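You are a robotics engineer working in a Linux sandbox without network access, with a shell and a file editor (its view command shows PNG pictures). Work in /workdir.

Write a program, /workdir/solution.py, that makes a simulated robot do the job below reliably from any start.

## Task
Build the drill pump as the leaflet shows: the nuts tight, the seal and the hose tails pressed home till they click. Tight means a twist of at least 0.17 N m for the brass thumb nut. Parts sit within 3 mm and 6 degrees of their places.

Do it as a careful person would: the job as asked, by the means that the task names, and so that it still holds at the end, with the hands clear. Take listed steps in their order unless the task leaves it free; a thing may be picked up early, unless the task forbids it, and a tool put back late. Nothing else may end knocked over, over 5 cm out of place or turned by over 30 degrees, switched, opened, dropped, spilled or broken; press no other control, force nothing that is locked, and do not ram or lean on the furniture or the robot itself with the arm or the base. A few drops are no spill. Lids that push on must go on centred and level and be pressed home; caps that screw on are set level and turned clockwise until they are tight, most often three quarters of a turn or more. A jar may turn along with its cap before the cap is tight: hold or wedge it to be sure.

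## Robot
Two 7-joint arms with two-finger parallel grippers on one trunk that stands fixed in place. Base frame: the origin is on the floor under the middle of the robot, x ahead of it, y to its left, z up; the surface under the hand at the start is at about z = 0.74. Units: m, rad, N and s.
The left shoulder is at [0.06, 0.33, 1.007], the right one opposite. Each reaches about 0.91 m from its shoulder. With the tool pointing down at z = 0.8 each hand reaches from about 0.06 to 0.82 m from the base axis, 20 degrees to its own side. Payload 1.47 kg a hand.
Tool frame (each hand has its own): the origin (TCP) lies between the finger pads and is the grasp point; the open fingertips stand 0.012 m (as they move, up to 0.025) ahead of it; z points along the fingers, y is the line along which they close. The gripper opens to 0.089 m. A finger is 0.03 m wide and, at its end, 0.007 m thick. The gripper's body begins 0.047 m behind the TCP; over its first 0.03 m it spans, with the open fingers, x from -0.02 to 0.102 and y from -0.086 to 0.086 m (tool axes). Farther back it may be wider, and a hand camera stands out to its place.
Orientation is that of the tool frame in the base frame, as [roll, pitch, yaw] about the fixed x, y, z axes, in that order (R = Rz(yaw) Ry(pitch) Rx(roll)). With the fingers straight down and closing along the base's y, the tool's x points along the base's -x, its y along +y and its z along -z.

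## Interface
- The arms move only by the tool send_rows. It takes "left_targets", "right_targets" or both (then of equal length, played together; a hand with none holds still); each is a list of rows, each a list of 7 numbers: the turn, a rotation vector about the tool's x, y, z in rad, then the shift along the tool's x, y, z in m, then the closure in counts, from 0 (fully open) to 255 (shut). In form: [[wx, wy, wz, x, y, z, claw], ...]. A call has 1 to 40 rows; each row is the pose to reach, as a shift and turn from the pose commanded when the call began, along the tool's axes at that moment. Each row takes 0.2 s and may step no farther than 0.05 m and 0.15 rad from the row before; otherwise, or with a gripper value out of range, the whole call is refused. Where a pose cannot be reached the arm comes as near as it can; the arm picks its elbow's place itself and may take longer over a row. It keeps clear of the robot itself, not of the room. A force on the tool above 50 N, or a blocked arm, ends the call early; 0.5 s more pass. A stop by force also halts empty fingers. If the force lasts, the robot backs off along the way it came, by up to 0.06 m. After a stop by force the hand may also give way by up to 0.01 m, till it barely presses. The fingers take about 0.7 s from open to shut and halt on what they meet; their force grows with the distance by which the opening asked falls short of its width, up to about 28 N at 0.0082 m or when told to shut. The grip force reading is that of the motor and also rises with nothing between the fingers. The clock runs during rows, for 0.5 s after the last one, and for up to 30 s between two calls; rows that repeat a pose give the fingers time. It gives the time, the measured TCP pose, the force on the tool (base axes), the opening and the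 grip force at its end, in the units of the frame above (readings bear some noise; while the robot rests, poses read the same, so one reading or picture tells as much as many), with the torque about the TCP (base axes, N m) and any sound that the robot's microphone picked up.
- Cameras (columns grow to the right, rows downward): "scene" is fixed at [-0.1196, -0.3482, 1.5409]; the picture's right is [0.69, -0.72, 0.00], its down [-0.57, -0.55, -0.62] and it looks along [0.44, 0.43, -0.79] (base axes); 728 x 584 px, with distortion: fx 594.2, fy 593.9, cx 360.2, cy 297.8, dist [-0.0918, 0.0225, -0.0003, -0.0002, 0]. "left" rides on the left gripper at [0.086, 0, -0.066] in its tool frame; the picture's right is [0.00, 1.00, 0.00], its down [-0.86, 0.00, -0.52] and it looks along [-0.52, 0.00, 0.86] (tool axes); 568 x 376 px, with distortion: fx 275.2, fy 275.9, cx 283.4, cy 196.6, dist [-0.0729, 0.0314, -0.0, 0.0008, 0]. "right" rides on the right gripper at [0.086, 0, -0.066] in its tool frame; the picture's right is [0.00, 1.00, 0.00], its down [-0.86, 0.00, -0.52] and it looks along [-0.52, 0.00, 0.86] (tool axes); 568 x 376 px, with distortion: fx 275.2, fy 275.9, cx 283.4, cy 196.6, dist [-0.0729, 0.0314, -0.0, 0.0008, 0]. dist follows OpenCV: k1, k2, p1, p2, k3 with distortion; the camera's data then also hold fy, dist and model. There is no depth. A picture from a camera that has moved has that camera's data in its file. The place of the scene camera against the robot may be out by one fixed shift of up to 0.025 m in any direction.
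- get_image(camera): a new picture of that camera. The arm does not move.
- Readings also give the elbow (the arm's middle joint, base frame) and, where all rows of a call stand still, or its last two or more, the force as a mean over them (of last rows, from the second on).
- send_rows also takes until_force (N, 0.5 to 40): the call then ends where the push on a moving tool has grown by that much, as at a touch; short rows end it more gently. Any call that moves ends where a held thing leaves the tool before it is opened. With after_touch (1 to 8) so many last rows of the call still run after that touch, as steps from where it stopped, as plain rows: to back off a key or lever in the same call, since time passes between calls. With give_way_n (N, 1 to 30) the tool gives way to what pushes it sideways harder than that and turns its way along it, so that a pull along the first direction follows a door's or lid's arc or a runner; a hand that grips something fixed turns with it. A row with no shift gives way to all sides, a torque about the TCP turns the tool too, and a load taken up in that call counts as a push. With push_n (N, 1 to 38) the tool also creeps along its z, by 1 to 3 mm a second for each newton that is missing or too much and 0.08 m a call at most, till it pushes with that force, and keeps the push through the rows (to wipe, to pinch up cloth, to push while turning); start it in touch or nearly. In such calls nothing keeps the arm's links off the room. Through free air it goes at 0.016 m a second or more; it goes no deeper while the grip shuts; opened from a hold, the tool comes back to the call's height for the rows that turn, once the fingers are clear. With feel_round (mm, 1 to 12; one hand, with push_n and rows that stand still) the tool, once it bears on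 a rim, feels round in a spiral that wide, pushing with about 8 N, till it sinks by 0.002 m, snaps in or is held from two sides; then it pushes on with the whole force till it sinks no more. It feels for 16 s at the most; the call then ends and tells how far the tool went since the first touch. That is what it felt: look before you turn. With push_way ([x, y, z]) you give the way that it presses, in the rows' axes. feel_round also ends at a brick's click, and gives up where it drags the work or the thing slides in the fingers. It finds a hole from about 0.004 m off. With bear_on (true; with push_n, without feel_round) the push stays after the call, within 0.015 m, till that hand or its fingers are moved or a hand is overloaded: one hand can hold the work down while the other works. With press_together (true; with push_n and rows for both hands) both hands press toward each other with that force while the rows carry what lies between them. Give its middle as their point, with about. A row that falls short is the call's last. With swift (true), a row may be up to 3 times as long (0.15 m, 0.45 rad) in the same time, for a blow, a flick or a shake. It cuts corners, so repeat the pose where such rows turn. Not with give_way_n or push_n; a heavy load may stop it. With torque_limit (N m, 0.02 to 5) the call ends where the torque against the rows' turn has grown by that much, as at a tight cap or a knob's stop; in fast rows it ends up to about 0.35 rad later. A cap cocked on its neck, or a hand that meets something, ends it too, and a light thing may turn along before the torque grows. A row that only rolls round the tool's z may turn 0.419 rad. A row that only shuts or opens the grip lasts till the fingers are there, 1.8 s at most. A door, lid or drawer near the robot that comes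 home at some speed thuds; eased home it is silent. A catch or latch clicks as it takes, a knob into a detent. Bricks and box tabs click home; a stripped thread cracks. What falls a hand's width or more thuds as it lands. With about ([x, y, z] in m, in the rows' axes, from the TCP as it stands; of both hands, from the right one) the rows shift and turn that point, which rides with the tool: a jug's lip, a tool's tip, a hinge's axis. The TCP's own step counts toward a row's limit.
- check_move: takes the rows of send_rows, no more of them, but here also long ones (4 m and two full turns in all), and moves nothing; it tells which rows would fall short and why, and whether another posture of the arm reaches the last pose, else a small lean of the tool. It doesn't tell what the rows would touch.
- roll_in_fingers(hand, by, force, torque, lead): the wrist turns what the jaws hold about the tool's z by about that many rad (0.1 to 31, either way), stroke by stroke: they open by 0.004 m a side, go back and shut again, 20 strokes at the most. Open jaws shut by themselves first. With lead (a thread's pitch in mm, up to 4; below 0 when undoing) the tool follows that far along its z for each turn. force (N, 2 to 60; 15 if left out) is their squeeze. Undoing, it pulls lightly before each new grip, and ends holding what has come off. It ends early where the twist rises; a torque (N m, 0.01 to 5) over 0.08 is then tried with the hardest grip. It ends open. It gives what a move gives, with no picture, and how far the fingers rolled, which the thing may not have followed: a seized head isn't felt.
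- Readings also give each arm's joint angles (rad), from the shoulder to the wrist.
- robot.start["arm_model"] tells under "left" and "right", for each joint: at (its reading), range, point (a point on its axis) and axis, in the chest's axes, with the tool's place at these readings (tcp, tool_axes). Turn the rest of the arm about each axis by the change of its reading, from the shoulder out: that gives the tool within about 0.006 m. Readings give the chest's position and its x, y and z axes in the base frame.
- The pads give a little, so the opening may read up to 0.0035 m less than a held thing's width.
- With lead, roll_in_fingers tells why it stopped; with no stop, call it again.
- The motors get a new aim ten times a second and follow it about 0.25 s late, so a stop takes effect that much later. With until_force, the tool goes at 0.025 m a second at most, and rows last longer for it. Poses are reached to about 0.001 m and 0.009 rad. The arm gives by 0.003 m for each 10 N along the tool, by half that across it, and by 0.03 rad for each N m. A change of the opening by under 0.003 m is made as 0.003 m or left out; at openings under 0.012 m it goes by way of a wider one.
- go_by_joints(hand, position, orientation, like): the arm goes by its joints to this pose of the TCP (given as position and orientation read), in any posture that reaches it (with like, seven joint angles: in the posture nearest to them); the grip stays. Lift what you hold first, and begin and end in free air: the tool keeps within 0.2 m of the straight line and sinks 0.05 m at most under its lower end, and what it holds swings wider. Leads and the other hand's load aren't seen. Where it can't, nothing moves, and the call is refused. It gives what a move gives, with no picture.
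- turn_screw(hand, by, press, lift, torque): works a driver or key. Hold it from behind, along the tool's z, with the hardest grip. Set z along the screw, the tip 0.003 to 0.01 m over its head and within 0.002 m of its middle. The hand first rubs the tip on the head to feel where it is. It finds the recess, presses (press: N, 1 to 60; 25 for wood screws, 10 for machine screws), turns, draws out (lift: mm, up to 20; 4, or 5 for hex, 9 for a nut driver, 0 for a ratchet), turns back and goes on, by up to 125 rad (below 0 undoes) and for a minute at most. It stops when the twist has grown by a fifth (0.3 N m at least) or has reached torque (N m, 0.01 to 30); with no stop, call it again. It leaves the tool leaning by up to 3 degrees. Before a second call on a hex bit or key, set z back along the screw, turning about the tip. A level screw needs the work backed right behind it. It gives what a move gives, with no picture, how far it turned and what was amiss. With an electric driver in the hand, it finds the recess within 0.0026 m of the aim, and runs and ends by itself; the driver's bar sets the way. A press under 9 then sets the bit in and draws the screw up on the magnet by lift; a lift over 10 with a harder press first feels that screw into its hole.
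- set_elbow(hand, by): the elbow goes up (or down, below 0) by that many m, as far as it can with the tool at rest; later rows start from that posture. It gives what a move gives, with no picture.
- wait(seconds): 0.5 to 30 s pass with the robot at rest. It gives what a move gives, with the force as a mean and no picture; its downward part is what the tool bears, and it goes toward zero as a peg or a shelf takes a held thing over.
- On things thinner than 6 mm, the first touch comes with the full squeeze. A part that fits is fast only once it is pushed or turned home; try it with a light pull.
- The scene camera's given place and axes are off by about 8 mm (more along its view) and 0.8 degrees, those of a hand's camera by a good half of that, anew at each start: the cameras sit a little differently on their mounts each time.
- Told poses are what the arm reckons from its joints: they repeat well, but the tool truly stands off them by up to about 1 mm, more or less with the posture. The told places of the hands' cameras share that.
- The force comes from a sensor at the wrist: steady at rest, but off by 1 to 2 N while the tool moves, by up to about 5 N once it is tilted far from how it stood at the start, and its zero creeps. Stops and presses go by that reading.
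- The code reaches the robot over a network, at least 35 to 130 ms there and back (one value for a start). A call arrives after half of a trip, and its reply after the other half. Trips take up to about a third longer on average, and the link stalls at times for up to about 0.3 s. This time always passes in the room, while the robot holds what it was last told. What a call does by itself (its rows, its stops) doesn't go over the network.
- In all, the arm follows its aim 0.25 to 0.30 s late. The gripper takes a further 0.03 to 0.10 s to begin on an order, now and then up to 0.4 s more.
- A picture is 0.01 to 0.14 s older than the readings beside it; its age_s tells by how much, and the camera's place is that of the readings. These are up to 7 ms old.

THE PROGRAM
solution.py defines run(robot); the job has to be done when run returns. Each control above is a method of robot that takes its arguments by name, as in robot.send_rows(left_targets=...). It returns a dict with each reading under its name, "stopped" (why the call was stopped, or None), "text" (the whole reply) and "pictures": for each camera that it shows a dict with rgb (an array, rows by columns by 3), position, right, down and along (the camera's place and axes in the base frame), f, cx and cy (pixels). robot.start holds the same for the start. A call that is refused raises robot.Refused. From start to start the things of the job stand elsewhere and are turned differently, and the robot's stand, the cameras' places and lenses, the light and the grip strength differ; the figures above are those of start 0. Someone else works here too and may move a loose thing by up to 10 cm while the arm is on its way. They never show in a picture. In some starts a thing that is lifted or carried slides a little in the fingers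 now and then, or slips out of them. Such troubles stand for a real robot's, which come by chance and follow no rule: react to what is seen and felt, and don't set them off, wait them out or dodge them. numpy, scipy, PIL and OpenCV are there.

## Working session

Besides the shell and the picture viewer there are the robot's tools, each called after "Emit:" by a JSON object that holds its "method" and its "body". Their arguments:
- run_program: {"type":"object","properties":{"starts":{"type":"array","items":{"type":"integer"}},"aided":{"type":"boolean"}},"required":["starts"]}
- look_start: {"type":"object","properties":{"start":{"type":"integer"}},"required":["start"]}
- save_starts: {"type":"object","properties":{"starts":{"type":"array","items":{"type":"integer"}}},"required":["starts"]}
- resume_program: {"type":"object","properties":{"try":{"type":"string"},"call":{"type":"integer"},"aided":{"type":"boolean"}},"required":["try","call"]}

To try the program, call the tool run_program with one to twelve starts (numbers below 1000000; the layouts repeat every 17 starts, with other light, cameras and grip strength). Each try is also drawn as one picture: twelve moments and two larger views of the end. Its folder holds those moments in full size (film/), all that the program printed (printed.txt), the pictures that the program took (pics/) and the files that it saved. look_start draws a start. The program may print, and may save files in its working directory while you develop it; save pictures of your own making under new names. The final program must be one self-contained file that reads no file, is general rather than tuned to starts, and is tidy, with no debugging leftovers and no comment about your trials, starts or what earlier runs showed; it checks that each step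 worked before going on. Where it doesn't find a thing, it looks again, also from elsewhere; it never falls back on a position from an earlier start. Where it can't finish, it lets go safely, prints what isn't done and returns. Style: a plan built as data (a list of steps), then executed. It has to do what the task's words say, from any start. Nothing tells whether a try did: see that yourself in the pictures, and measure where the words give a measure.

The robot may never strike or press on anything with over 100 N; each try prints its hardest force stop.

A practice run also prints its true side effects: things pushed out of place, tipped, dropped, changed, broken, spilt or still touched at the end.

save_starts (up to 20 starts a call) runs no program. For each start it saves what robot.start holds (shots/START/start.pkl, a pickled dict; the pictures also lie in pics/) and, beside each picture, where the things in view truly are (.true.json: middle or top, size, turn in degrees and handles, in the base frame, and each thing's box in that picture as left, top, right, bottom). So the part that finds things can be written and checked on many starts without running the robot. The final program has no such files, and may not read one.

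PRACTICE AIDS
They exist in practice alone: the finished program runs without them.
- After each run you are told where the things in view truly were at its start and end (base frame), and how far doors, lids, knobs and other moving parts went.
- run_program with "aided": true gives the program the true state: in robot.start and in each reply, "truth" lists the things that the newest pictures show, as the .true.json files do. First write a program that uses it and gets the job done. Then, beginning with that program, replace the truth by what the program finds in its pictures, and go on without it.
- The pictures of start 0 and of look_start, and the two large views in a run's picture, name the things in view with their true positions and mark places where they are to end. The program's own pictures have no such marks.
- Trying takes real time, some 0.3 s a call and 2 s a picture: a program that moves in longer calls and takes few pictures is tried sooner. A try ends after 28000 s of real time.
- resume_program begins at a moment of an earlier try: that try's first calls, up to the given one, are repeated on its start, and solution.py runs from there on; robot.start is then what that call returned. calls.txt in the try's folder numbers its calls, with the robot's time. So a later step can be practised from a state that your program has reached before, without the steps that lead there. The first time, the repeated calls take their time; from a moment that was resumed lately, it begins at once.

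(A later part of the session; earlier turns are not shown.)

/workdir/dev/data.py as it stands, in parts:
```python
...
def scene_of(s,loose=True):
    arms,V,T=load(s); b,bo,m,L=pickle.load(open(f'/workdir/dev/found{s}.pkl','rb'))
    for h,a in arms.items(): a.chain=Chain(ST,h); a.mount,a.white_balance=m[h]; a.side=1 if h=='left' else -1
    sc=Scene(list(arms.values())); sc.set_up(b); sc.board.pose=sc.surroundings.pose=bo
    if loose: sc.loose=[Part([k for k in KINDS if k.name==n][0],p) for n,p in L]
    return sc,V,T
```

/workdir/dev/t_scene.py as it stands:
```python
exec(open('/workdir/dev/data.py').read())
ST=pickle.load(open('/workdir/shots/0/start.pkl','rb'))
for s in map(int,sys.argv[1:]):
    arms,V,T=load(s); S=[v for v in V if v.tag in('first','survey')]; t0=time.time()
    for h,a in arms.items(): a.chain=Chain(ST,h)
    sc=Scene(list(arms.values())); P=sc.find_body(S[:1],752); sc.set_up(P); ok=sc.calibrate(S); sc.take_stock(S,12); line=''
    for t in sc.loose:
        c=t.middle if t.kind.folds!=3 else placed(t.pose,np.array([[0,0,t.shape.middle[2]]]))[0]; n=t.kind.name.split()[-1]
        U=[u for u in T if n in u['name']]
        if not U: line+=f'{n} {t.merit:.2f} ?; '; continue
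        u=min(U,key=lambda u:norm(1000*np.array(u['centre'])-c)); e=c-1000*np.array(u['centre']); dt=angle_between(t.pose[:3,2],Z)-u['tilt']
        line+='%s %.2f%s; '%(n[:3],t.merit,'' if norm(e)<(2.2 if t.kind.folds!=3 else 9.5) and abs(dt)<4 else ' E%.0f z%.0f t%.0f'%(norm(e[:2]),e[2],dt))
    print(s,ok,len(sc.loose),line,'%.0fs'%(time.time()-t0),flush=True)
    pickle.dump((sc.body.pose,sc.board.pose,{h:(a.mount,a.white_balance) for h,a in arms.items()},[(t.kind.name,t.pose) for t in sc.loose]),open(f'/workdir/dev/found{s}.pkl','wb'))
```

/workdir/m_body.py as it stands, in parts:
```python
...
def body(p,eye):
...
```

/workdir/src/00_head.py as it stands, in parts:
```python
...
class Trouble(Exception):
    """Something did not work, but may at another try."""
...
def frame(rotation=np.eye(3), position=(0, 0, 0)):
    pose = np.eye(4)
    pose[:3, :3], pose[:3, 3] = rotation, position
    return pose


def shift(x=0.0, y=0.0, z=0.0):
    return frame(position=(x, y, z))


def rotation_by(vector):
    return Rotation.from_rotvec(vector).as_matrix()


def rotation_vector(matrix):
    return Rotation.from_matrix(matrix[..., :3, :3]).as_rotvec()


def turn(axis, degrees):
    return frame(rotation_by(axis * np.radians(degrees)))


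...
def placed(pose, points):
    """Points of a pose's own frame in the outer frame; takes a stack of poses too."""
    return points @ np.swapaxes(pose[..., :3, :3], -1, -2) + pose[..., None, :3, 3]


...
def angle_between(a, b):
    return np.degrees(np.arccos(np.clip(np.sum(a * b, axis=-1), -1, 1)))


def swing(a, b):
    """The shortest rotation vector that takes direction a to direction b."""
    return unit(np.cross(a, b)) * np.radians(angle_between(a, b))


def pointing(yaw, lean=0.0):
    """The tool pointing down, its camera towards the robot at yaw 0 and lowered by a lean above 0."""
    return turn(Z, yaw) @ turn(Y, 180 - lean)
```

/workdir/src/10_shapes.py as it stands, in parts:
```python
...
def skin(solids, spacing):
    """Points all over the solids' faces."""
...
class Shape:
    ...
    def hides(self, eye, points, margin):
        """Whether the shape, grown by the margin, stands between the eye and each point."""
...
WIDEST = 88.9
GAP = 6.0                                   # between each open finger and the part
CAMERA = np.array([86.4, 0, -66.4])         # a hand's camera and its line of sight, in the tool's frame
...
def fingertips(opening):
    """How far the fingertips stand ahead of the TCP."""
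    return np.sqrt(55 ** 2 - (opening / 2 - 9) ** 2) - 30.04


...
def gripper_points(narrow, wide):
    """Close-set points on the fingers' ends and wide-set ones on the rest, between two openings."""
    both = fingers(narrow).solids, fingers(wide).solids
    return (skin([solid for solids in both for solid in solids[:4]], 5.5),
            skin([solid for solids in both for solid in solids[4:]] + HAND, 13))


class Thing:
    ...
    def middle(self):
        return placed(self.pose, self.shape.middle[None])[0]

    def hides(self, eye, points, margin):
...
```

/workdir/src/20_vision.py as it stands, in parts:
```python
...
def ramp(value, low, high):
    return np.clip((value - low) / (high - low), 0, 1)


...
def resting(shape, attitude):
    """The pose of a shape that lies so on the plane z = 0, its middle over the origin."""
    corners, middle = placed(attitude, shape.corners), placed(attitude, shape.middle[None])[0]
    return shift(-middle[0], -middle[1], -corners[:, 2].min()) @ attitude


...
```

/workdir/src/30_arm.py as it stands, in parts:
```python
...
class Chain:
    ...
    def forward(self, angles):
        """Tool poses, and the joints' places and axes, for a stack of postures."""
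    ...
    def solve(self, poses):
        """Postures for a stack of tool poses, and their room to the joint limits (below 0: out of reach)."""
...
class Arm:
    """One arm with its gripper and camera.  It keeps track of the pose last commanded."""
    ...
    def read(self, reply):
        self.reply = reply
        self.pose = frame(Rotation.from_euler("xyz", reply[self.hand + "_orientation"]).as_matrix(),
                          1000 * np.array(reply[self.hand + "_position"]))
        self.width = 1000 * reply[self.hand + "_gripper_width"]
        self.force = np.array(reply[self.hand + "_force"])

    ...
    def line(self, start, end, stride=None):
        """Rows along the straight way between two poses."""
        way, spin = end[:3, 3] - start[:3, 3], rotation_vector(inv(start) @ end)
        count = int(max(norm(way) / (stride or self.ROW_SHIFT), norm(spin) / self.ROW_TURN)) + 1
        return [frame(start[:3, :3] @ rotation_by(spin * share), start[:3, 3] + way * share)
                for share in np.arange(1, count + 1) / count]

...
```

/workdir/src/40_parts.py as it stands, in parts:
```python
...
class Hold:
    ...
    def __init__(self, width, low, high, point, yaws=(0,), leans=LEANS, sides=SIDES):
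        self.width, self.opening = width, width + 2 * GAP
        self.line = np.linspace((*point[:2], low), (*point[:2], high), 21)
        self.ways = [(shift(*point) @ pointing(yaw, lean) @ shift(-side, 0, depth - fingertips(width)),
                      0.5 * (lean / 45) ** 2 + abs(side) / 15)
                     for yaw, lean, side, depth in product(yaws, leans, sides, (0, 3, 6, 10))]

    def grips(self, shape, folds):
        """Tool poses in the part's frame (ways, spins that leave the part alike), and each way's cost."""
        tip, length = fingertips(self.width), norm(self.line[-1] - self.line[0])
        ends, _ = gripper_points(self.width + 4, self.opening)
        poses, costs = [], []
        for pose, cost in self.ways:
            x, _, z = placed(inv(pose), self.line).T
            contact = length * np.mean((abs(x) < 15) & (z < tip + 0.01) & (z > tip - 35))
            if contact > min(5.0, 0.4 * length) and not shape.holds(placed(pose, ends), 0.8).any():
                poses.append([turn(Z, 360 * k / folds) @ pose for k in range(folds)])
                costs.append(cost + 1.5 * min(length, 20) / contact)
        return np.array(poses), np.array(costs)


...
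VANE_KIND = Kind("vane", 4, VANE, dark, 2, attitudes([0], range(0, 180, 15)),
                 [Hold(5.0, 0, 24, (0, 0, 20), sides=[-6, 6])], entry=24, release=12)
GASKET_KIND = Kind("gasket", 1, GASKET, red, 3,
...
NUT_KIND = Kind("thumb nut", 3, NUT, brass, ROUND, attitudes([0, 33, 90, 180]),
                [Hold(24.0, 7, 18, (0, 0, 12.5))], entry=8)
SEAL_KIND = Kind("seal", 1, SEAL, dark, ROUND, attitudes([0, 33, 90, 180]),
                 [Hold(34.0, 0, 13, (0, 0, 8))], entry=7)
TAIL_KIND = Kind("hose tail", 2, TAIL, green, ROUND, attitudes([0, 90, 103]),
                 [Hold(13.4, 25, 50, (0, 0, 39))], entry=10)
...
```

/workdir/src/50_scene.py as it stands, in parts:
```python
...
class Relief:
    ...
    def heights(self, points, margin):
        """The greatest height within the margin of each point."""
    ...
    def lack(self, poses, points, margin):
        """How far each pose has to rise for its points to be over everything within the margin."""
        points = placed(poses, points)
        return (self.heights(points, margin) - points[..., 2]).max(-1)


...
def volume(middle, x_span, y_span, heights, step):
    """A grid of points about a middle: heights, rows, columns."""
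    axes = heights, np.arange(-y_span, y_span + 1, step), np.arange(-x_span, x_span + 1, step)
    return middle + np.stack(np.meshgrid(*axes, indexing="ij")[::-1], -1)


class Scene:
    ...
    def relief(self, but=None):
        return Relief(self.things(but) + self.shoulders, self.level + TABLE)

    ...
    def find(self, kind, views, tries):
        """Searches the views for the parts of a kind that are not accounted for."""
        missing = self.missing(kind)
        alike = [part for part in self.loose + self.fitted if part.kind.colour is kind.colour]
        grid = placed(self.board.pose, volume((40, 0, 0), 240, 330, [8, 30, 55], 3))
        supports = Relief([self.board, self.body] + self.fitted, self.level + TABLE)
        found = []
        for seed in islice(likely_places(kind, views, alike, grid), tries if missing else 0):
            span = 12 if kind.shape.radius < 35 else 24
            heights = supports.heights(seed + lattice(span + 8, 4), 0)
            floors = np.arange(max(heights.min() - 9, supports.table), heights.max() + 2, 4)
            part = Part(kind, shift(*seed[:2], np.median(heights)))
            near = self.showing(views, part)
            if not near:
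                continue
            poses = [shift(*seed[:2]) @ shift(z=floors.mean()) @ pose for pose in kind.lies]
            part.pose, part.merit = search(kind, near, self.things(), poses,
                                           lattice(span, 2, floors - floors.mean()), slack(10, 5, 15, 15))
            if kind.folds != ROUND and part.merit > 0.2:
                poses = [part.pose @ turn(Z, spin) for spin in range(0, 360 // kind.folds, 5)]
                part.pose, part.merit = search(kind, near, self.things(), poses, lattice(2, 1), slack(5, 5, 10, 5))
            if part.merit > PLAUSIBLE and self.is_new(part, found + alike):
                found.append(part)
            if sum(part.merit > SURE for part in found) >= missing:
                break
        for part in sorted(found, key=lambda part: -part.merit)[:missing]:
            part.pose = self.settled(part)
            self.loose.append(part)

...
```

```bash
cd /workdir && sed -i 's/span = 12 if kind.shape.radius < 35 else 24/span = max(12, 0.65 * kind.shape.radius)/' src/50_scene.py && cat > src/60_planner.py <<'E'
# ---------------------------------------------------------------- planning motions

Move = namedtuple("Move", "cost arm hold grip goal")        # grip: the tool in the part's frame

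HEADROOM = 15.0                     # under the hand and its load, on the way


def arm_strain(arm, poses, relief, least_room=0.25):
    """How awkward each tool pose is for an arm (infinite where it cannot be had), and its postures."""
    angles, room = arm.chain.solve(poses)
    joints = arm.chain.forward(angles)[1][:, 4:]
    room = np.minimum(room, angles[:, 5] if least_room > 0.1 else 1)        # a straight wrist is a limit too
    strain = np.where(room > least_room, 0.4 / np.maximum(room, 0.1), np.inf)
    for margin, price in ((75, np.inf), (110, 1)):
        strain += np.where((relief.heights(joints, margin) > joints[..., 2] - 60).any(1), price, 0)
    return strain, angles


def hand_strain(poses, relief, narrow, wide):
    """How tight a spot each tool pose is for the hand (infinite where it cannot come down to it)."""
    ends, rest = gripper_points(narrow, wide)
    strain = np.zeros(len(poses))
    for points, margin, under, price in ((ends, 2, 1.2, np.inf), (rest, 8, 5, np.inf),
                                         (ends, 4, 1.2, 1.0), (ends, 8, 2.5, 0.5), (rest, 20, 12, 1.0)):
        free = np.isfinite(strain)
        strain[free] += np.where(relief.lack(poses[free], points, margin) > -under, price, 0)
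    return strain


def way_across(arm, relief, start, goal, points):
    """Rows that rise, cross over everything and end just clear above the goal; None where there are none."""
    way, tip = goal[:3, 3] - start[:3, 3], swing(start[:3, 2], goal[:3, 2])
    twist = rotation_vector(inv(frame(rotation_by(tip)) @ start) @ goal)[2]
    for spin in (twist, twist - 2 * np.pi * np.sign(twist)):
        count = 3 + 3 * int(max(norm(way) / arm.ROW_SHIFT, np.hypot(norm(tip), spin) / arm.ROW_TURN))
        poses = np.array([frame(rotation_by(share * tip) @ start[:3, :3] @ rotation_by(share * spin * Z),
                                start[:3, 3] + share * way) for share in np.linspace(0, 1, count + 1)])
        clear = poses[:, 2, 3] + relief.lack(poses, points, 10) + HEADROOM
        poses[:, 2, 3] = np.maximum(poses[:, 2, 3], clear.max())
        end = shift(z=max(0, clear[-1] - goal[2, 3])) @ goal
        strain, angles = arm_strain(arm, poses, relief, 0.03)
        if np.isfinite(strain).all() and abs(np.diff(angles, axis=0)).max() < 0.5:
            return arm.line(start, poses[0]) + list(poses[::3]) + [poses[-1]] + arm.line(poses[-1], end)
    return None


class Planner:
    """Chooses the arm and the grip for a part among everything else."""

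    def __init__(self, scene, part, arm_at_work, shunned):
        self.scene, self.part, self.arm_at_work, self.shunned = scene, part, arm_at_work, shunned
        self.relief = scene.relief(but=part)

    def strains(self, poses, narrow, wide):
        """For each arm, the strain of each tool pose of an array."""
        flat = poses.reshape(-1, 4, 4)
        tilt, roll = angle_between(flat[:, :3, 2], -Z), np.degrees(np.arcsin(abs(flat[:, 2, 1]).clip(0, 1)))
        common = np.where((tilt < 68) & (roll < 22), (tilt / 45) ** 2 + (roll / 10) ** 2, np.inf)
        fair = np.isfinite(common)
        common[fair] += hand_strain(flat[fair], self.relief, narrow, wide)
        fair = np.isfinite(common)
        strains = {arm: common + 0.4 * (arm is not self.arm_at_work) for arm in self.scene.arms}
        if fair.any():
            target = flat[fair, :3, 3].mean(0)
            eyes = placed(flat[fair], CAMERA[None])[:, 0] + 35 * Z
            hidden = self.scene.surroundings.hides(target - 15 * Z, eyes, 5)
            for arm, strain in strains.items():
                strain[fair] += arm_strain(arm, flat[fair], self.relief)[0] + 2 * hidden
        for arm, pose in self.shunned:
            if arm in strains:
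                alike = (norm(flat[:, :3, 3] - pose[:3, 3], axis=1) < 30) & (
                    norm(flat[:, :3, :3] - pose[:3, :3], axis=(1, 2)) < 0.55)
                strains[arm] += 3 * alike
        return {arm: strain.reshape(poses.shape[:-2]) for arm, strain in strains.items()}

    def grip_strains(self, pose):
        """The part's pose with its y level, if it is round, and the strains of all grips on it there."""
        if self.part.kind.folds == ROUND and abs(pose[2, 2]) < 0.99:
            pose = pose @ turn(Z, np.degrees(np.arctan2(pose[2, 1], pose[2, 0])))
        return pose, {hold: self.strains(pose @ grips, round(hold.width), round(hold.opening))
                      for hold, (grips, _) in self.part.kind.grips.items()}

    def cheapest(self, start, goal):
        """The best move between two results of grip_strains."""
        (start, picks), (goal, drops) = start, goal
        moves = []
        for (hold, (grips, costs)), arm in product(self.part.kind.grips.items(), self.scene.arms):
            pick, drop = picks[hold][arm], drops[hold][arm]
            totals = costs + pick.min(1) + drop.min(1)
            way = totals.argmin()
            grip = inv(self.part.pose) @ start @ grips[way, pick[way].argmin()]
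            moves.append(Move(totals[way], arm, hold, grip, goal @ grips[way, drop[way].argmin()] @ inv(grip)))
        return min(moves, key=lambda move: move.cost)

    def free_spots(self):
        """A few places on the board with nothing about, near the body first."""
        spots = placed(self.scene.board.pose, volume(0, 130, 255, [0], 15).reshape(-1, 3))
        crowding = sum(self.relief.heights(spots, int(self.part.shape.radius) + margin) > self.scene.level + 2
                       for margin in (10, 25, 45))
        costs = np.where(crowding < 3, crowding + norm(spots - self.scene.body.pose[:3, 3], axis=1) / 200, np.inf)
        found = []
        while len(found) < 3 and np.isfinite(costs.min()):
            found.append(spots[costs.argmin()])
            costs[norm(spots - found[-1], axis=1) < 120] = np.inf
        return found

    def rests(self):
        """Poses in which the part can be laid down on the way."""
        lying = [turn(Z, yaw) @ turn(Y, 90) for yaw in range(-135, 136, 45)] if self.part.kind.folds == ROUND else []
        return [shift(*spot) @ shift(z=1) @ resting(self.part.shape, attitude)
                for spot in self.free_spots() for attitude in [np.eye(4)] + lying]

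    def move_towards(self, seat):
        """The move to the seat, or else to a place where the part can be gripped anew; and which of them."""
        start, end = self.grip_strains(self.part.pose), self.grip_strains(seat @ shift(z=self.part.kind.release))
        move = self.cheapest(start, end)
        if move.cost < 14:
            return move, True
        options = [(move.cost, move, True)]
        for rest in map(self.grip_strains, self.rests()):
            move = self.cheapest(start, rest)
            options.append((move.cost + min(self.cheapest(rest, end).cost, 20) + 2, move, False))
        cost, move, is_direct = min(options, key=lambda option: option[0])
        if not np.isfinite(cost):
            raise Trouble(f"no grip on the {self.part.kind.name} can be reached")
        return move, is_direct

    def stance(self, height, narrow, wide):
        """The arm, and its upright tool pose in the part's frame, with the fingertips at a height on the part."""
        poses = np.array([shift(z=height + fingertips(narrow)) @ pointing(yaw) for yaw in range(0, 360, 15)])
        arm, strain = min(self.strains(self.part.pose @ poses, narrow, wide).items(), key=lambda item: item[1].min())
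        if not np.isfinite(strain.min()):
            raise Trouble(f"the {self.part.kind.name} cannot be reached from above")
        return arm, poses[strain.argmin()]


E
cat > dev/t_plan.py <<'E'
exec(open('/workdir/dev/data.py').read())
for k in KINDS: print(k.name,[g[0].shape[:2] for g in k.grips.values()],end='; ')
print([len(p) for p in gripper_points(24,36)])
SEATS=[(ROTOR_KIND,shift(z=7))]+[(VANE_KIND,turn(Z,90*k)@shift(19.1,0,16)) for k in range(4)]+[(GASKET_KIND,shift(z=40)),(COVER_KIND,shift(z=43))]+[(NUT_KIND,shift(*a,56)) for a in STUDS]+[(SEAL_KIND,shift(z=59))]+[(TAIL_KIND,shift(*a,30)) for a in PORTS]
def desc(P): return 't%.0f/r%.0f'%(angle_between(P[:3,2],-Z),np.degrees(np.arcsin(abs(P[2,1]))))
for s in map(int,sys.argv[1:]):
    sc,V,T=scene_of(s); arm=sc.arms[0]; line=''; t0=time.time()
    for a in sc.arms: a.ROW_SHIFT,a.ROW_TURN=Arm.ROW_SHIFT,Arm.ROW_TURN; a.line=lambda *x,a=a:Arm.line(a,*x)
    for kind,seat in SEATS:
        part=[p for p in sc.loose if p.kind is kind][0]
        for _ in range(3):
            try: m,direct=Planner(sc,part,arm,[]).move_towards(sc.body.pose@seat)
            except Trouble as x: line+=f'[{kind.name} FAIL {np.round(part.middle-sc.board.pose[:3,3])}] '; break
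            arm=m.arm; pts=np.vstack([*gripper_points(round(m.hold.width),round(m.hold.width)),placed(inv(m.grip),skin(kind.shape.solids,8))])
            rows=way_across(arm,sc.relief(but=part),part.pose@m.grip,m.goal@m.grip,pts)
            if m.cost>4.5 or not direct or rows is None: line+='%s %s %.1f %s>%s%s%s; '%(kind.name.split()[-1],arm.hand[0],m.cost,desc(part.pose@m.grip),desc(m.goal@m.grip),'' if direct else ' REST',' NOWAY' if rows is None else '')
            part.pose=m.goal
            if direct: break
        sc.loose.remove(part); sc.fitted.append(part); part.pose=sc.body.pose@seat@shift(z=-6*(kind is NUT_KIND))
    print(s%17,line,'%.0fs'%(time.time()-t0),flush=True)
E
export OMP_NUM_THREADS=1; python dev/t_scene.py 25; python dev/t_plan.py 18 19 20 21 22 23 24 25 26 > /tmp/a 2>&1 & python dev/t_plan.py 27 28 29 30 31 32 33 34 >/tmp/b 2>&1; wait; cat /tmp/a /tmp/b
```

```text
25 True 13 van 0.59; van 0.55; van 0.58; van 0.53; rot 0.78; cov 0.77; gas 0.77; sea 0.76; tai 0.64; tai 0.63; nut 0.79; nut 0.78; nut 0.72;  18s
rotor [(216, 4)]; cover [(56, 3)]; gasket [(8, 3)]; seal [(321, 24)]; hose tail [(188, 24)]; thumb nut [(376, 24)]; vane [(130, 2)]; [1256, 1134]
1 vane l 7.1 t0/r0>t0/r0; vane l 4.8 t0/r0>t0/r0 REST; vane l 3.7 t15/r0>t15/r0 REST; vane l 3.7 t15/r0>t15/r0 REST; vane l 6.3 t0/r0>t0/r0; vane r 6.8 t15/r0>t15/r0 REST; vane r 3.8 t15/r0>t15/r0 REST; vane r 3.8 t15/r0>t15/r0 REST; gasket r 5.3 t0/r0>t0/r0; nut l 6.0 t15/r0>t15/r0 REST; nut l 5.4 t30/r0>t60/r0; [thumb nut FAIL [-182. -227.   -0.]] seal l 7.5 t15/r0>t45/r0; tail l 9.1 t15/r15>t0/r0 REST; tail l 5.9 t60/r0>t30/r0; tail l 8.9 t59/r0>t45/r0;  20s
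2 vane r 7.6 t0/r0>t0/r0; vane r 4.4 t0/r0>t0/r0 REST; vane r 3.9 t0/r0>t0/r0 REST; vane r 3.9 t0/r0>t0/r0 REST; vane r 5.8 t0/r0>t0/r0; vane r 6.3 t0/r0>t0/r0 REST; vane r 3.9 t0/r0>t0/r0 REST; vane r 3.9 t0/r0>t0/r0 REST; gasket r 6.0 t0/r0>t0/r0; cover r 3.2 t0/r0>t0/r0 NOWAY; nut l 7.7 t59/r0>t30/r0; seal r 7.9 t30/r0>t30/r0; tail l 9.1 t15/r15>t0/r0 REST; tail r 7.2 t60/r0>t30/r0; tail r 7.1 t44/r0>t45/r0;  12s
3 vane l 6.9 t0/r0>t0/r0; vane l 4.5 t0/r0>t0/r0 REST; vane l 3.5 t0/r0>t0/r0 REST; vane l 3.5 t0/r0>t0/r0 REST; vane l 6.0 t0/r0>t0/r0; vane l 6.6 t0/r0>t0/r0 REST; vane l 3.5 t0/r0>t0/r0 REST; vane l 3.5 t0/r0>t0/r0 REST; gasket r 6.7 t0/r0>t0/r0; seal r 5.7 t15/r0>t15/r0; tail r 10.5 t15/r15>t15/r0 REST; tail r 6.9 t30/r0>t60/r0; tail l 6.8 t59/r0>t30/r0;  12s
4 vane r 7.6 t0/r0>t0/r0; vane r 4.4 t0/r0>t0/r0 REST; vane r 3.7 t15/r0>t15/r0 REST; vane r 3.7 t15/r0>t15/r0 REST; vane r 5.8 t0/r0>t0/r0; vane r 6.3 t0/r0>t0/r0 REST; vane r 3.7 t15/r0>t15/r0 REST; vane r 3.7 t15/r0>t15/r0 REST; gasket r 5.5 t0/r0>t0/r0; nut l 7.3 t44/r0>t45/r0; seal l 6.9 t30/r0>t30/r0; tail l 8.4 t28/r0>t60/r0; tail l 8.3 t30/r0>t60/r0;  8s
5 vane l 7.2 t0/r0>t0/r0; vane l 4.8 t15/r0>t15/r0 REST; vane l 3.6 t0/r0>t0/r0 REST; vane l 3.6 t0/r0>t0/r0 REST; vane r 6.7 t0/r0>t0/r0; vane r 6.5 t15/r0>t15/r0 REST; vane r 4.2 t0/r0>t0/r0 REST; vane r 4.2 t0/r0>t0/r0 REST; gasket r 5.6 t0/r0>t0/r0; cover r 3.3 t0/r0>t0/r0 NOWAY; seal r 4.9 t0/r0>t0/r0; tail r 8.6 t29/r0>t60/r0; tail l 9.6 t29/r0>t60/r0;  9s
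6 vane l 7.0 t0/r0>t0/r0; vane l 4.6 t0/r0>t0/r0 REST; vane l 3.5 t0/r0>t0/r0 REST; vane l 3.5 t0/r0>t0/r0 REST; vane l 6.2 t0/r0>t0/r0; vane r 6.7 t15/r0>t15/r0 REST; vane r 3.5 t0/r0>t0/r0 REST; vane r 3.4 t0/r0>t0/r0 REST; gasket r 5.8 t0/r0>t0/r0; cover l 4.5 t15/r0>t15/r0; seal l 5.5 t15/r0>t15/r0; tail l 10.6 t32/r15>t60/r0; tail l 6.3 t43/r0>t45/r0;  9s
7 vane l 7.2 t0/r0>t0/r0; vane l 4.8 t0/r0>t0/r0 REST; vane l 4.2 t0/r0>t0/r0 REST; vane l 4.2 t0/r0>t0/r0 REST; vane r 6.6 t0/r0>t0/r0; vane r 6.0 t15/r0>t15/r0 REST; vane r 3.6 t0/r0>t0/r0 REST; vane r 3.6 t0/r0>t0/r0 REST; gasket r 5.9 t0/r0>t0/r0; seal r 9.2 t14/r9>t45/r0; tail r 6.8 t45/r0>t45/r0; tail r 7.0 t43/r0>t45/r0;  9s
8 vane l 7.0 t0/r0>t0/r0; vane l 4.6 t0/r0>t0/r0 REST; vane l 3.6 t0/r0>t0/r0 REST; vane l 3.6 t0/r0>t0/r0 REST; vane l 6.2 t0/r0>t0/r0; vane l 6.7 t0/r0>t0/r0 REST; vane l 3.6 t0/r0>t0/r0 REST; vane l 3.6 t0/r0>t0/r0 REST; gasket l 5.7 t0/r0>t0/r0; seal l 4.8 t0/r0>t0/r0; tail l 7.0 t46/r0>t45/r0; tail r 10.6 t15/r15>t15/r0 REST; tail r 6.2 t60/r0>t30/r0;  13s
9 vane l 7.1 t0/r0>t0/r0; vane l 4.8 t0/r0>t0/r0 REST; vane l 3.9 t0/r0>t0/r0 REST; vane l 3.9 t0/r0>t0/r0 REST; vane l 6.5 t0/r0>t0/r0; vane r 7.3 t30/r0>t30/r0 REST; vane r 4.9 t30/r0>t30/r0 REST; vane r 4.9 t30/r0>t30/r0 REST; gasket r 6.1 t0/r0>t0/r0; nut l 8.0 t16/r0>t15/r0 REST; nut r 6.6 t30/r0>t60/r0; seal r 5.3 t0/r0>t0/r0; tail l 6.1 t1/r0>t0/r0 REST; tail l 7.0 t45/r0>t45/r0 NOWAY; tail l 7.8 t30/r0>t60/r0;  18s
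rotor [(216, 4)]; cover [(56, 3)]; gasket [(8, 3)]; seal [(321, 24)]; hose tail [(188, 24)]; thumb nut [(376, 24)]; vane [(130, 2)]; [1256, 1134]
10 vane l 7.1 t0/r0>t0/r0; vane l 4.6 t0/r0>t0/r0 REST; vane l 3.4 t0/r0>t0/r0 REST; vane l 3.4 t0/r0>t0/r0 REST; vane l 6.4 t0/r0>t0/r0; vane r 6.8 t15/r0>t15/r0 REST; vane r 3.5 t0/r0>t0/r0 REST; vane r 3.3 t0/r0>t0/r0 REST; gasket r 6.0 t0/r0>t0/r0; nut l 6.4 t16/r0>t15/r0 REST; nut r 6.5 t30/r0>t60/r0; seal r 5.1 t0/r0>t0/r0; tail r 9.0 t29/r0>t60/r0; tail r 6.6 t44/r0>t45/r0;  13s
11 vane l 6.9 t0/r0>t0/r0; vane l 4.4 t0/r0>t0/r0 REST; vane l 3.3 t0/r0>t0/r0 REST; vane l 3.3 t0/r0>t0/r0 REST; vane l 6.0 t0/r0>t0/r0; vane l 6.4 t0/r0>t0/r0 REST; vane l 3.3 t0/r0>t0/r0 REST; vane l 3.3 t0/r0>t0/r0 REST; gasket r 6.1 t0/r0>t0/r0; seal r 6.1 t32/r0>t0/r0; tail l 10.9 t15/r15>t15/r0 REST; tail r 7.1 t60/r0>t30/r0; tail r 5.9 t59/r0>t30/r0;  12s
12 vane l 7.0 t0/r0>t0/r0; vane l 4.7 t0/r0>t0/r0 REST; vane l 3.8 t0/r0>t0/r0 REST; vane l 3.8 t0/r0>t0/r0 REST; vane l 6.1 t0/r0>t0/r0; vane l 6.7 t0/r0>t0/r0 REST; vane l 3.8 t0/r0>t0/r0 REST; vane l 3.8 t0/r0>t0/r0 REST; gasket r 6.2 t0/r0>t0/r0; cover l 5.0 t5/r5>t15/r0; seal l 5.0 t0/r0>t0/r0; tail l 5.2 t12/r0>t0/r0 REST; tail l 5.7 t60/r0>t30/r0; tail l 6.3 t17/r0>t0/r0 REST; tail l 5.7 t60/r0>t30/r0;  16s
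13 vane l 7.1 t0/r0>t0/r0; vane l 4.7 t0/r0>t0/r0 REST; vane l 3.6 t15/r0>t15/r0 REST; vane l 3.6 t15/r0>t15/r0 REST; vane l 6.3 t0/r0>t0/r0; vane l 6.7 t0/r0>t0/r0 REST; vane l 3.6 t15/r0>t15/r0 REST; vane l 3.6 t15/r0>t15/r0 REST; gasket l 5.7 t0/r0>t0/r0; seal r 5.5 t0/r0>t0/r0; tail r 8.0 t15/r15>t0/r0 REST; tail r 6.4 t45/r0>t45/r0; tail r 6.8 t29/r0>t60/r0;  13s
14 vane l 7.4 t0/r0>t0/r0; vane l 5.2 t0/r0>t0/r0 REST; vane l 3.7 t15/r0>t15/r0 REST; vane l 3.7 t15/r0>t15/r0 REST; vane r 6.5 t0/r0>t0/r0; vane r 5.9 t15/r0>t15/r0 REST; vane r 3.7 t15/r0>t15/r0 REST; vane r 3.7 t15/r0>t15/r0 REST; gasket r 5.4 t0/r0>t0/r0; cover l 4.6 t15/r0>t15/r0; seal r 5.6 t0/r0>t0/r0; tail l 10.6 t60/r15>t30/r0; tail l 6.6 t59/r0>t30/r0 NOWAY;  9s
15 vane l 7.2 t0/r0>t0/r0; vane l 5.0 t0/r0>t0/r0 REST; vane l 3.5 t0/r0>t0/r0 REST; vane l 3.5 t0/r0>t0/r0 REST; vane r 6.7 t0/r0>t0/r0; vane r 6.3 t15/r0>t15/r0 REST; vane r 4.1 t0/r0>t0/r0 REST; vane r 4.1 t0/r0>t0/r0 REST; gasket r 6.1 t0/r0>t0/r0; seal l 5.6 t15/r0>t15/r0; tail l 7.7 t30/r0>t60/r0; tail l 5.4 t0/r0>t0/r0 REST; tail l 6.5 t45/r0>t45/r0;  14s
16 vane l 6.9 t0/r0>t0/r0; vane l 4.4 t0/r0>t0/r0 REST; vane l 3.3 t0/r0>t0/r0 REST; vane l 3.3 t0/r0>t0/r0 REST; vane l 6.0 t0/r0>t0/r0; vane l 6.4 t0/r0>t0/r0 REST; vane l 3.3 t0/r0>t0/r0 REST; vane l 3.3 t0/r0>t0/r0 REST; gasket r 6.6 t0/r0>t0/r0; seal r 5.3 t15/r0>t15/r0; tail l 10.0 t21/r15>t15/r0 REST; tail l 6.5 t45/r0>t45/r0; tail l 5.1 t0/r0>t0/r0 REST NOWAY; tail l 5.6 t60/r0>t30/r0;  17s
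0 vane l 7.6 t0/r0>t0/r0; vane l 5.0 t15/r0>t15/r0 REST; vane l 3.8 t15/r0>t15/r0 REST; vane l 3.8 t15/r0>t15/r0 REST; vane r 6.7 t0/r0>t0/r0; vane r 6.4 t0/r0>t0/r0 REST; vane r 4.0 t0/r0>t0/r0 REST; vane r 4.0 t0/r0>t0/r0 REST; gasket r 6.0 t0/r0>t0/r0; cover r 3.6 t0/r0>t0/r0 NOWAY; nut r 5.0 t1/r0>t0/r0 REST; nut r 5.4 t45/r0>t45/r0; nut l 10.9 t15/r15>t0/r0 REST; nut r 6.4 t30/r0>t60/r0; seal r 4.8 t0/r0>t0/r0; tail l 12.9 t32/r15>t60/r0; tail l 8.6 t29/r0>t60/r0;  20s
```

```bash
cd /workdir && grep -n "vane" -A4 tA.py | cut -c1-260 | head -20; python - <<'E'
s=open('src/60_planner.py').read()
s=s.replace('''    joints = arm.chain.forward(angles)[1][:, 4:]
''','''    wrist = arm.chain.forward(angles)[1][:, 5:]
''').replace('''    for margin, price in ((75, np.inf), (110, 1)):
        strain += np.where((relief.heights(joints, margin) > joints[..., 2] - 60).any(1), price, 0)
''','''    apart = norm(abs(wrist[..., :2]) - abs(arm.chain.shoulder[:2]), axis=-1).min(1)      # from either shoulder
    strain += np.where((apart < 185) | (relief.heights(wrist[:, 0], 65) > wrist[:, 0, 2] - 65), np.inf, 0)
    strain += ramp(apart, 240, 185)
''')
s=s.replace('''((ends, 2, 1.2, np.inf), (rest, 8, 5, np.inf),
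                                         (ends, 4, 1.2, 1.0), (ends, 8, 2.5, 0.5), (rest, 20, 12, 1.0))''','''((ends, 1, 1.2, np.inf), (rest, 8, 5, np.inf),
                                         (ends, 3, 1.2, 1.5), (ends, 6, 2.5, 0.5), (rest, 18, 12, 1.0))''')
s=s.replace('''    def grip_strains(self, pose):''','''    def grip_strains(self, pose, gap):''').replace("round(hold.opening))","round(hold.width + 2 * gap))")
s=s.replace('''        start, end = self.grip_strains(self.part.pose), self.grip_strains(seat @ shift(z=self.part.kind.release))
''','''        start = self.grip_strains(self.part.pose, PICK_GAP)
        end = self.grip_strains(seat @ shift(z=self.part.kind.release), DROP_GAP)
''').replace("for rest in map(self.grip_strains, self.rests()):\n","for pose in self.rests():\n            rest = self.grip_strains(pose, PICK_GAP)\n")
open('src/60_planner.py','w').write(s)
s=open('src/10_shapes.py').read()
s=s.replace("GAP = 6.0                                   # between each open finger and the part","PICK_GAP, DROP_GAP = 6, 4                   # between each open finger and the part")
open('src/10_shapes.py','w').write(s)
s=open('src/40_parts.py').read()
s=s.replace("self.width, self.opening = width, width + 2 * GAP","self.width = width").replace("gripper_points(self.width + 4, self.opening)","gripper_points(self.width + 4, self.width + 2 * PICK_GAP)")
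s=s.replace("sides=[-6, 6])","sides=[-3.5, 3.5])")
open('src/40_parts.py','w').write(s)
E
cat > dev/t_b.py <<'E'
exec(open('/workdir/dev/data.py').read())
sc,V,T=scene_of(18); arm=sc.arms[0]
sc.loose=[p for p in sc.loose if p.kind in (NUT_KIND,TAIL_KIND,SEAL_KIND)]
for p in sc.loose: print(p.kind.name,np.round(p.middle-sc.board.pose[:3,3]),np.round(p.pose[:3,2],2))
part=[p for p in sc.loose if p.kind is NUT_KIND and p.middle[1]-sc.board.pose[1,3]<-200 and p.middle[2]<755][0]
pl=Planner(sc,part,arm,[]); P,st=pl.grip_strains(part.pose,6)
for h,d in st.items():
  for a,x in d.items(): print(a.hand,np.isfinite(x).sum(),x.min())
  G=(P@part.kind.grips[h][0]).reshape(-1,4,4); G=G[(angle_between(G[:,:3,2],-Z)<2)]
  e,r=gripper_points(24,36); print(len(G),np.round(pl.relief.lack(G,e,1),1),np.round(pl.relief.lack(G,r,8)))
E
python dev/t_b.py
```

```text
12:    # vanes
13-    for k,a in enumerate((0,90,180,270)):
14-        v=np.array([290,135+45*k,776.])
15:        L.jgo(v+[4.5,0,70],ori(180)); L.go(w=20); L.go(v+[4.5,0,24.2-9],until_force=5); L.go(w=0); L.go(d=[0,0,90]); L.snap(f'v{k}a'); L.show('vane')
16-        o=ori(180+a) if a!=180 else ori(180); 
17-        if a==180: continue
18-        c=B+Rz(a)@[18.3+4.5,0,0]
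19:        L.jgo(c+[0,0,40+24+15.2+40],o); L.go(c+[0,0,40+24+15.2-13],until_force=3); L.wait(); L.snap(f'v{k}b'); L.show('vane','rotor')
20:        L.go(w=14); L.go(d=[0,0,60]); L.snap(f'v{k}c'); L.show('vane','rotor','body')
21-        if k==1: break
seal [173.  76.   2.] [0.5  0.01 0.87]
hose tail [-187. -155.    1.] [ 0.6  -0.8   0.02]
hose tail [-157. -201.   13.] [ 0.95  0.18 -0.24]
thumb nut [ 180. -124.   -0.] [1.   0.03 0.01]
thumb nut [ -85. -239.    9.] [0. 0. 1.]
thumb nut [-182. -227.   -0.] [-1.    0.04  0.02]
left 0 inf
right 0 inf
40 [28.  31.  34.  38.  25.5 28.5 31.5 35.5 28.1 31.1 34.1 38.1 25.4 28.4
 31.4 35.4 28.2 31.2 34.2 38.2 28.  31.  34.  38.  28.1 31.1 34.1 38.1
 25.5 28.5 31.5 35.5 28.2 31.2 34.2 38.2 25.4 28.4 31.4 35.4] [-17. -14. -11.  -7. -20. -17. -14. -10. -17. -14. -11.  -7. -20. -17.
 -14. -10. -17. -14. -11.  -7. -17. -14. -11.  -7. -17. -14. -11.  -7.
 -20. -17. -14. -10. -17. -14. -11.  -7. -20. -17. -14. -10.]
```

```bash
cd /workdir && python - <<'E'
s=open('src/60_planner.py').read()
s=s.replace('''Move = namedtuple("Move", "cost arm hold grip goal")        # grip: the tool in the part's frame''','''Move = namedtuple("Move", "cost part arm hold grip goal is_final")      # grip: the tool in the part's frame''')
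s=s.replace("def cheapest(self, start, goal):","def cheapest(self, start, goal, is_final=False):")
s=s.replace('''            moves.append(Move(totals[way], arm, hold, grip, goal @ grips[way, drop[way].argmin()] @ inv(grip)))
''','''            end = goal @ grips[way, drop[way].argmin()] @ inv(grip)
            moves.append(Move(totals[way], self.part, arm, hold, grip, end, is_final))
''')
a=s.index('    def move_towards'); b=s.index('    def stance')
s=s[:a]+'''    def move_towards(self, seat):
        """The move to the seat, or else to a place where the part can be gripped anew."""
        start = self.grip_strains(self.part.pose, PICK_GAP)
        end = self.grip_strains(seat @ shift(z=self.part.kind.release), DROP_GAP)
        moves = [self.cheapest(start, end, is_final=True)]
        if moves[0].cost > 9:
            for pose in self.rests():
                rest = self.grip_strains(pose, PICK_GAP)
                move = self.cheapest(start, rest)
                moves.append(move._replace(cost=move.cost + min(self.cheapest(rest, end).cost, 20) - 1))
        return min(moves, key=lambda move: move.cost)

    def move_aside(self):
        start = self.grip_strains(self.part.pose, PICK_GAP)
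        return min((self.cheapest(start, self.grip_strains(pose, PICK_GAP)) for pose in self.rests()),
                   key=lambda move: move.cost)

'''+s[b:]
s=s.rstrip('\n')+'''


def next_move(scene, kind, seat, arm_at_work, shunned):
    """The best move of a loose part towards a seat; where all are hemmed in, one that takes a neighbour away."""
    parts = [part for part in scene.loose if part.kind is kind]
    move = min((Planner(scene, part, arm_at_work, shunned).move_towards(seat) for part in parts),
               key=lambda move: move.cost)
    neighbours = sorted(scene.loose, key=lambda other: norm(other.middle - move.part.middle))[1:]
    for other in [other for other in neighbours if norm(other.middle - move.part.middle) < 60 + other.shape.radius]:
        if np.isinf(move.cost):
            move = Planner(scene, other, arm_at_work, shunned).move_aside()
    if np.isinf(move.cost):
        raise Trouble(f"no grip on the {kind.name} can be reached")
    return move


'''
open('src/60_planner.py','w').write(s)
s=open('dev/t_plan.py').read()
s=s.replace('''        part=[p for p in sc.loose if p.kind is kind][0]
''','').replace("try: m,direct=Planner(sc,part,arm,[]).move_towards(sc.body.pose@seat)","try: m=next_move(sc,kind,sc.body.pose@seat,arm,[]); direct=m.is_final; part=m.part").replace("{np.round(part.middle-sc.board.pose[:3,3])}","").replace("skin(kind.shape.solids,8)","skin(part.shape.solids,8)").replace("(kind.name.split()[-1],","(part.kind.name.split()[-1],").replace("m.cost>4.5","m.cost>7")
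open('dev/t_plan.py','w').write(s)
E
export OMP_NUM_THREADS=1; python dev/t_plan.py 18 19 20 21 22 23 24 25 26 > /tmp/a 2>&1 & python dev/t_plan.py 27 28 29 30 31 32 33 34 >/tmp/b 2>&1; wait; cat /tmp/a /tmp/b
```

```text
rotor [(216, 4)]; cover [(56, 3)]; gasket [(8, 3)]; seal [(321, 24)]; hose tail [(188, 24)]; thumb nut [(376, 24)]; vane [(130, 2)]; [1256, 1134]
1 vane l 7.4 t0/r0>t0/r0; vane l 7.5 t0/r0>t0/r0; vane l 8.6 t0/r0>t0/r0; nut l 10.3 t15/r0>t15/r0 REST; tail l 5.1 t14/r0>t0/r0 REST; tail l 8.0 t30/r0>t60/r0; tail l 13.0 t15/r15>t0/r0 REST;  56s
2 vane r 7.9 t0/r0>t0/r0; vane r 7.1 t0/r0>t0/r0; vane r 7.2 t0/r0>t0/r0; vane r 8.3 t0/r0>t0/r0; cover r 3.2 t0/r0>t0/r0 NOWAY; nut l 7.1 t44/r0>t45/r0; seal r 6.4 t0/r0>t0/r0 NOWAY; tail r 7.2 t44/r0>t45/r0; tail l 14.4 t15/r15>t0/r0 REST; tail r 7.1 t60/r0>t30/r0;  24s
3 vane l 7.2 t0/r0>t0/r0; vane l 7.3 t0/r0>t0/r0; vane l 7.4 t0/r0>t0/r0; vane l 8.3 t0/r0>t0/r0; tail r 15.5 t15/r15>t15/r0 REST;  26s
4 vane r 7.9 t0/r0>t0/r0; vane r 7.1 t0/r0>t0/r0; vane r 7.2 t0/r0>t0/r0; vane r 8.4 t0/r0>t0/r0; nut l 8.0 t29/r0>t60/r0; tail l 8.1 t45/r0>t45/r0; tail l 8.5 t28/r0>t60/r0;  15s
5 vane r 8.0 t0/r0>t0/r0; vane r 7.3 t0/r0>t0/r0; vane r 8.2 t0/r0>t0/r0; cover r 3.3 t0/r0>t0/r0 NOWAY; tail r 7.7 t29/r0>t60/r0; tail l 8.8 t29/r0>t60/r0;  17s
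6 vane l 7.4 t0/r0>t0/r0; vane l 7.4 t0/r0>t0/r0; vane l 7.5 t0/r0>t0/r0; vane l 8.5 t0/r0>t0/r0; tail l 10.0 t2/r0>t0/r0 REST;  25s
7 vane l 7.5 t0/r0>t0/r0; vane l 7.7 t0/r0>t0/r0; vane r 7.9 t0/r0>t0/r0; vane r 8.1 t0/r0>t0/r0; seal r 7.3 t10/r9>t30/r0 NOWAY; tail r 7.0 t43/r0>t45/r0;  15s
8 vane l 7.4 t0/r0>t0/r0; vane l 7.4 t0/r0>t0/r0; vane l 7.5 t0/r0>t0/r0; vane l 8.5 t0/r0>t0/r0; tail r 15.6 t15/r15>t15/r0 REST;  24s
9 vane l 7.4 t0/r0>t0/r0; vane l 7.5 t0/r0>t0/r0; vane l 7.9 t0/r0>t0/r0; vane r 9.1 t0/r0>t0/r0; nut l 11.5 t16/r0>t15/r0 REST; tail l 8.0 t30/r0>t60/r0; tail l 10.3 t1/r0>t0/r0 REST;  38s
rotor [(216, 4)]; cover [(56, 3)]; gasket [(8, 3)]; seal [(321, 24)]; hose tail [(188, 24)]; thumb nut [(376, 24)]; vane [(130, 2)]; [1256, 1134]
10 vane l 7.4 t0/r0>t0/r0; vane l 7.5 t0/r0>t0/r0; vane l 7.7 t0/r0>t0/r0; vane r 9.0 t0/r0>t0/r0; nut l 10.7 t1/r0>t0/r0 REST; nut l 6.0 t45/r0>t45/r0 NOWAY; tail r 8.1 t29/r0>t60/r0;  28s
11 vane l 7.3 t0/r0>t0/r0; vane l 7.3 t0/r0>t0/r0; vane l 7.4 t0/r0>t0/r0; vane l 8.3 t0/r0>t0/r0; tail l 15.6 t15/r15>t15/r0 REST;  25s
12 vane l 7.3 t0/r0>t0/r0; vane l 7.4 t0/r0>t0/r0; vane l 8.4 t0/r0>t0/r0; tail l 10.0 t12/r0>t0/r0 REST; tail l 11.6 t2/r0>t15/r0 REST;  37s
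13 vane l 7.4 t0/r0>t0/r0; vane l 7.5 t0/r0>t0/r0; vane l 7.6 t0/r0>t0/r0; vane l 8.6 t0/r0>t0/r0; tail r 9.3 t29/r0>t60/r0;  24s
14 vane l 7.8 t0/r0>t0/r0; vane r 7.8 t0/r0>t0/r0; vane r 7.1 t0/r0>t0/r0; vane r 8.1 t0/r0>t0/r0; tail r 7.1 t44/r0>t45/r0; tail l 10.6 t60/r15>t30/r0;  25s
15 vane l 7.6 t0/r0>t0/r0; vane r 8.0 t0/r0>t0/r0; vane r 7.3 t0/r0>t0/r0; vane r 8.2 t0/r0>t0/r0; tail l 10.6 t0/r0>t0/r0 REST;  24s
16 vane l 7.2 t0/r0>t0/r0; vane l 7.3 t0/r0>t0/r0; vane l 7.3 t0/r0>t0/r0; vane l 8.3 t0/r0>t0/r0; tail r 9.8 t0/r0>t0/r0 REST; tail l 15.0 t21/r15>t15/r0 REST;  34s
0 vane r 8.0 t0/r0>t0/r0; vane r 7.2 t0/r0>t0/r0; vane r 7.3 t0/r0>t0/r0; vane r 8.1 t0/r0>t0/r0; nut r 9.4 t1/r0>t0/r0 REST; nut l 15.3 t15/r15>t0/r0 REST; nut l 6.0 t45/r0>t45/r0 NOWAY; tail l 7.5 t29/r0>t60/r0 NOWAY; tail l 8.0 t29/r0>t60/r0;  46s
```

```bash
cd /workdir && cat > dev/t_b.py <<'E'
exec(open('/workdir/dev/data.py').read())
for s,xy in((20,(227,-163)),(28,(-191,-206)),(19,(18,-125)),(19,(-69,-262))):
  sc,V,T=scene_of(s); arm=sc.arms[0]
  sc.loose=[p for p in sc.loose if p.kind in (TAIL_KIND,)]
  part=min(sc.loose,key=lambda p:norm(p.middle[:2]-sc.board.pose[:2,3]-xy)); print(np.round(part.middle-sc.board.pose[:3,3]),np.round(part.pose[:3,2],2),np.round(placed(part.pose,TAIL.corners)[:,2].min()-sc.level,1))
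  pl=Planner(sc,part,arm,[]); P,st=pl.grip_strains(part.pose,6)
  for h,d in st.items():
    for a,x in d.items(): print(a.hand,np.isfinite(x).sum(),x.min())
    G=(P@part.kind.grips[h][0]).reshape(-1,4,4); G=G[(angle_between(G[:,:3,2],-Z)<8)&(abs(G[:,2,1])<.05)]
    e,r=gripper_points(13,25); print(len(G),np.round(pl.relief.lack(G,e,1),1),np.round(pl.relief.lack(G,r,8)).max(),np.round(G[:,:3,3]-sc.board.pose[:3,3])[:3])
E
python dev/t_b.py
```

```text
[ 228. -162.    0.] [ 0.24 -0.95 -0.19] -12.0
left 0 inf
right 6 4.513854722467454
14 [-8.8 -5.8 -2.8  1.2 -6.2 -3.2  0.8 -8.8 -5.8 -2.8  1.2 -6.2 -3.2  0.8] 53.0 [[ 232. -180.   23.]
 [ 232. -180.   20.]
 [ 232. -180.   17.]]
[-191. -206.    0.] [ 0.19  0.96 -0.19] -12.0
left 4 3.4018622094192867
right 3 4.228164811250995
14 [ 1.3  4.2  7.2 11.2  4.2  7.2 11.2  1.3  4.2  7.2 11.2  4.2  7.2 11.2] -32.0 [[-188. -189.   23.]
 [-188. -189.   20.]
 [-188. -188.   17.]]
[  18. -125.   13.] [-0.16 -0.99  0.02] 0.0
left 64 0.9588316145457707
right 65 1.4584811288033093
16 [-9.2 -6.2 -3.2  0.8 -9.2 -6.2 -3.2  0.8 -9.2 -6.2 -3.2  0.8 -9.2 -6.2
 -3.2  0.8] -19.0 [[  14. -144.   38.]
 [  14. -144.   35.]
 [  14. -144.   32.]]
[ -69. -262.   13.] [0.26 0.97 0.02] 0.0
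left 4 3.582206187677573
right 0 inf
16 [ 1.  4.  7. 11.  1.  4.  7. 11.  1.  4.  7. 11.  1.  4.  7. 11.] -24.0 [[ -64. -243.   38.]
 [ -64. -243.   35.]
 [ -64. -243.   32.]]
```

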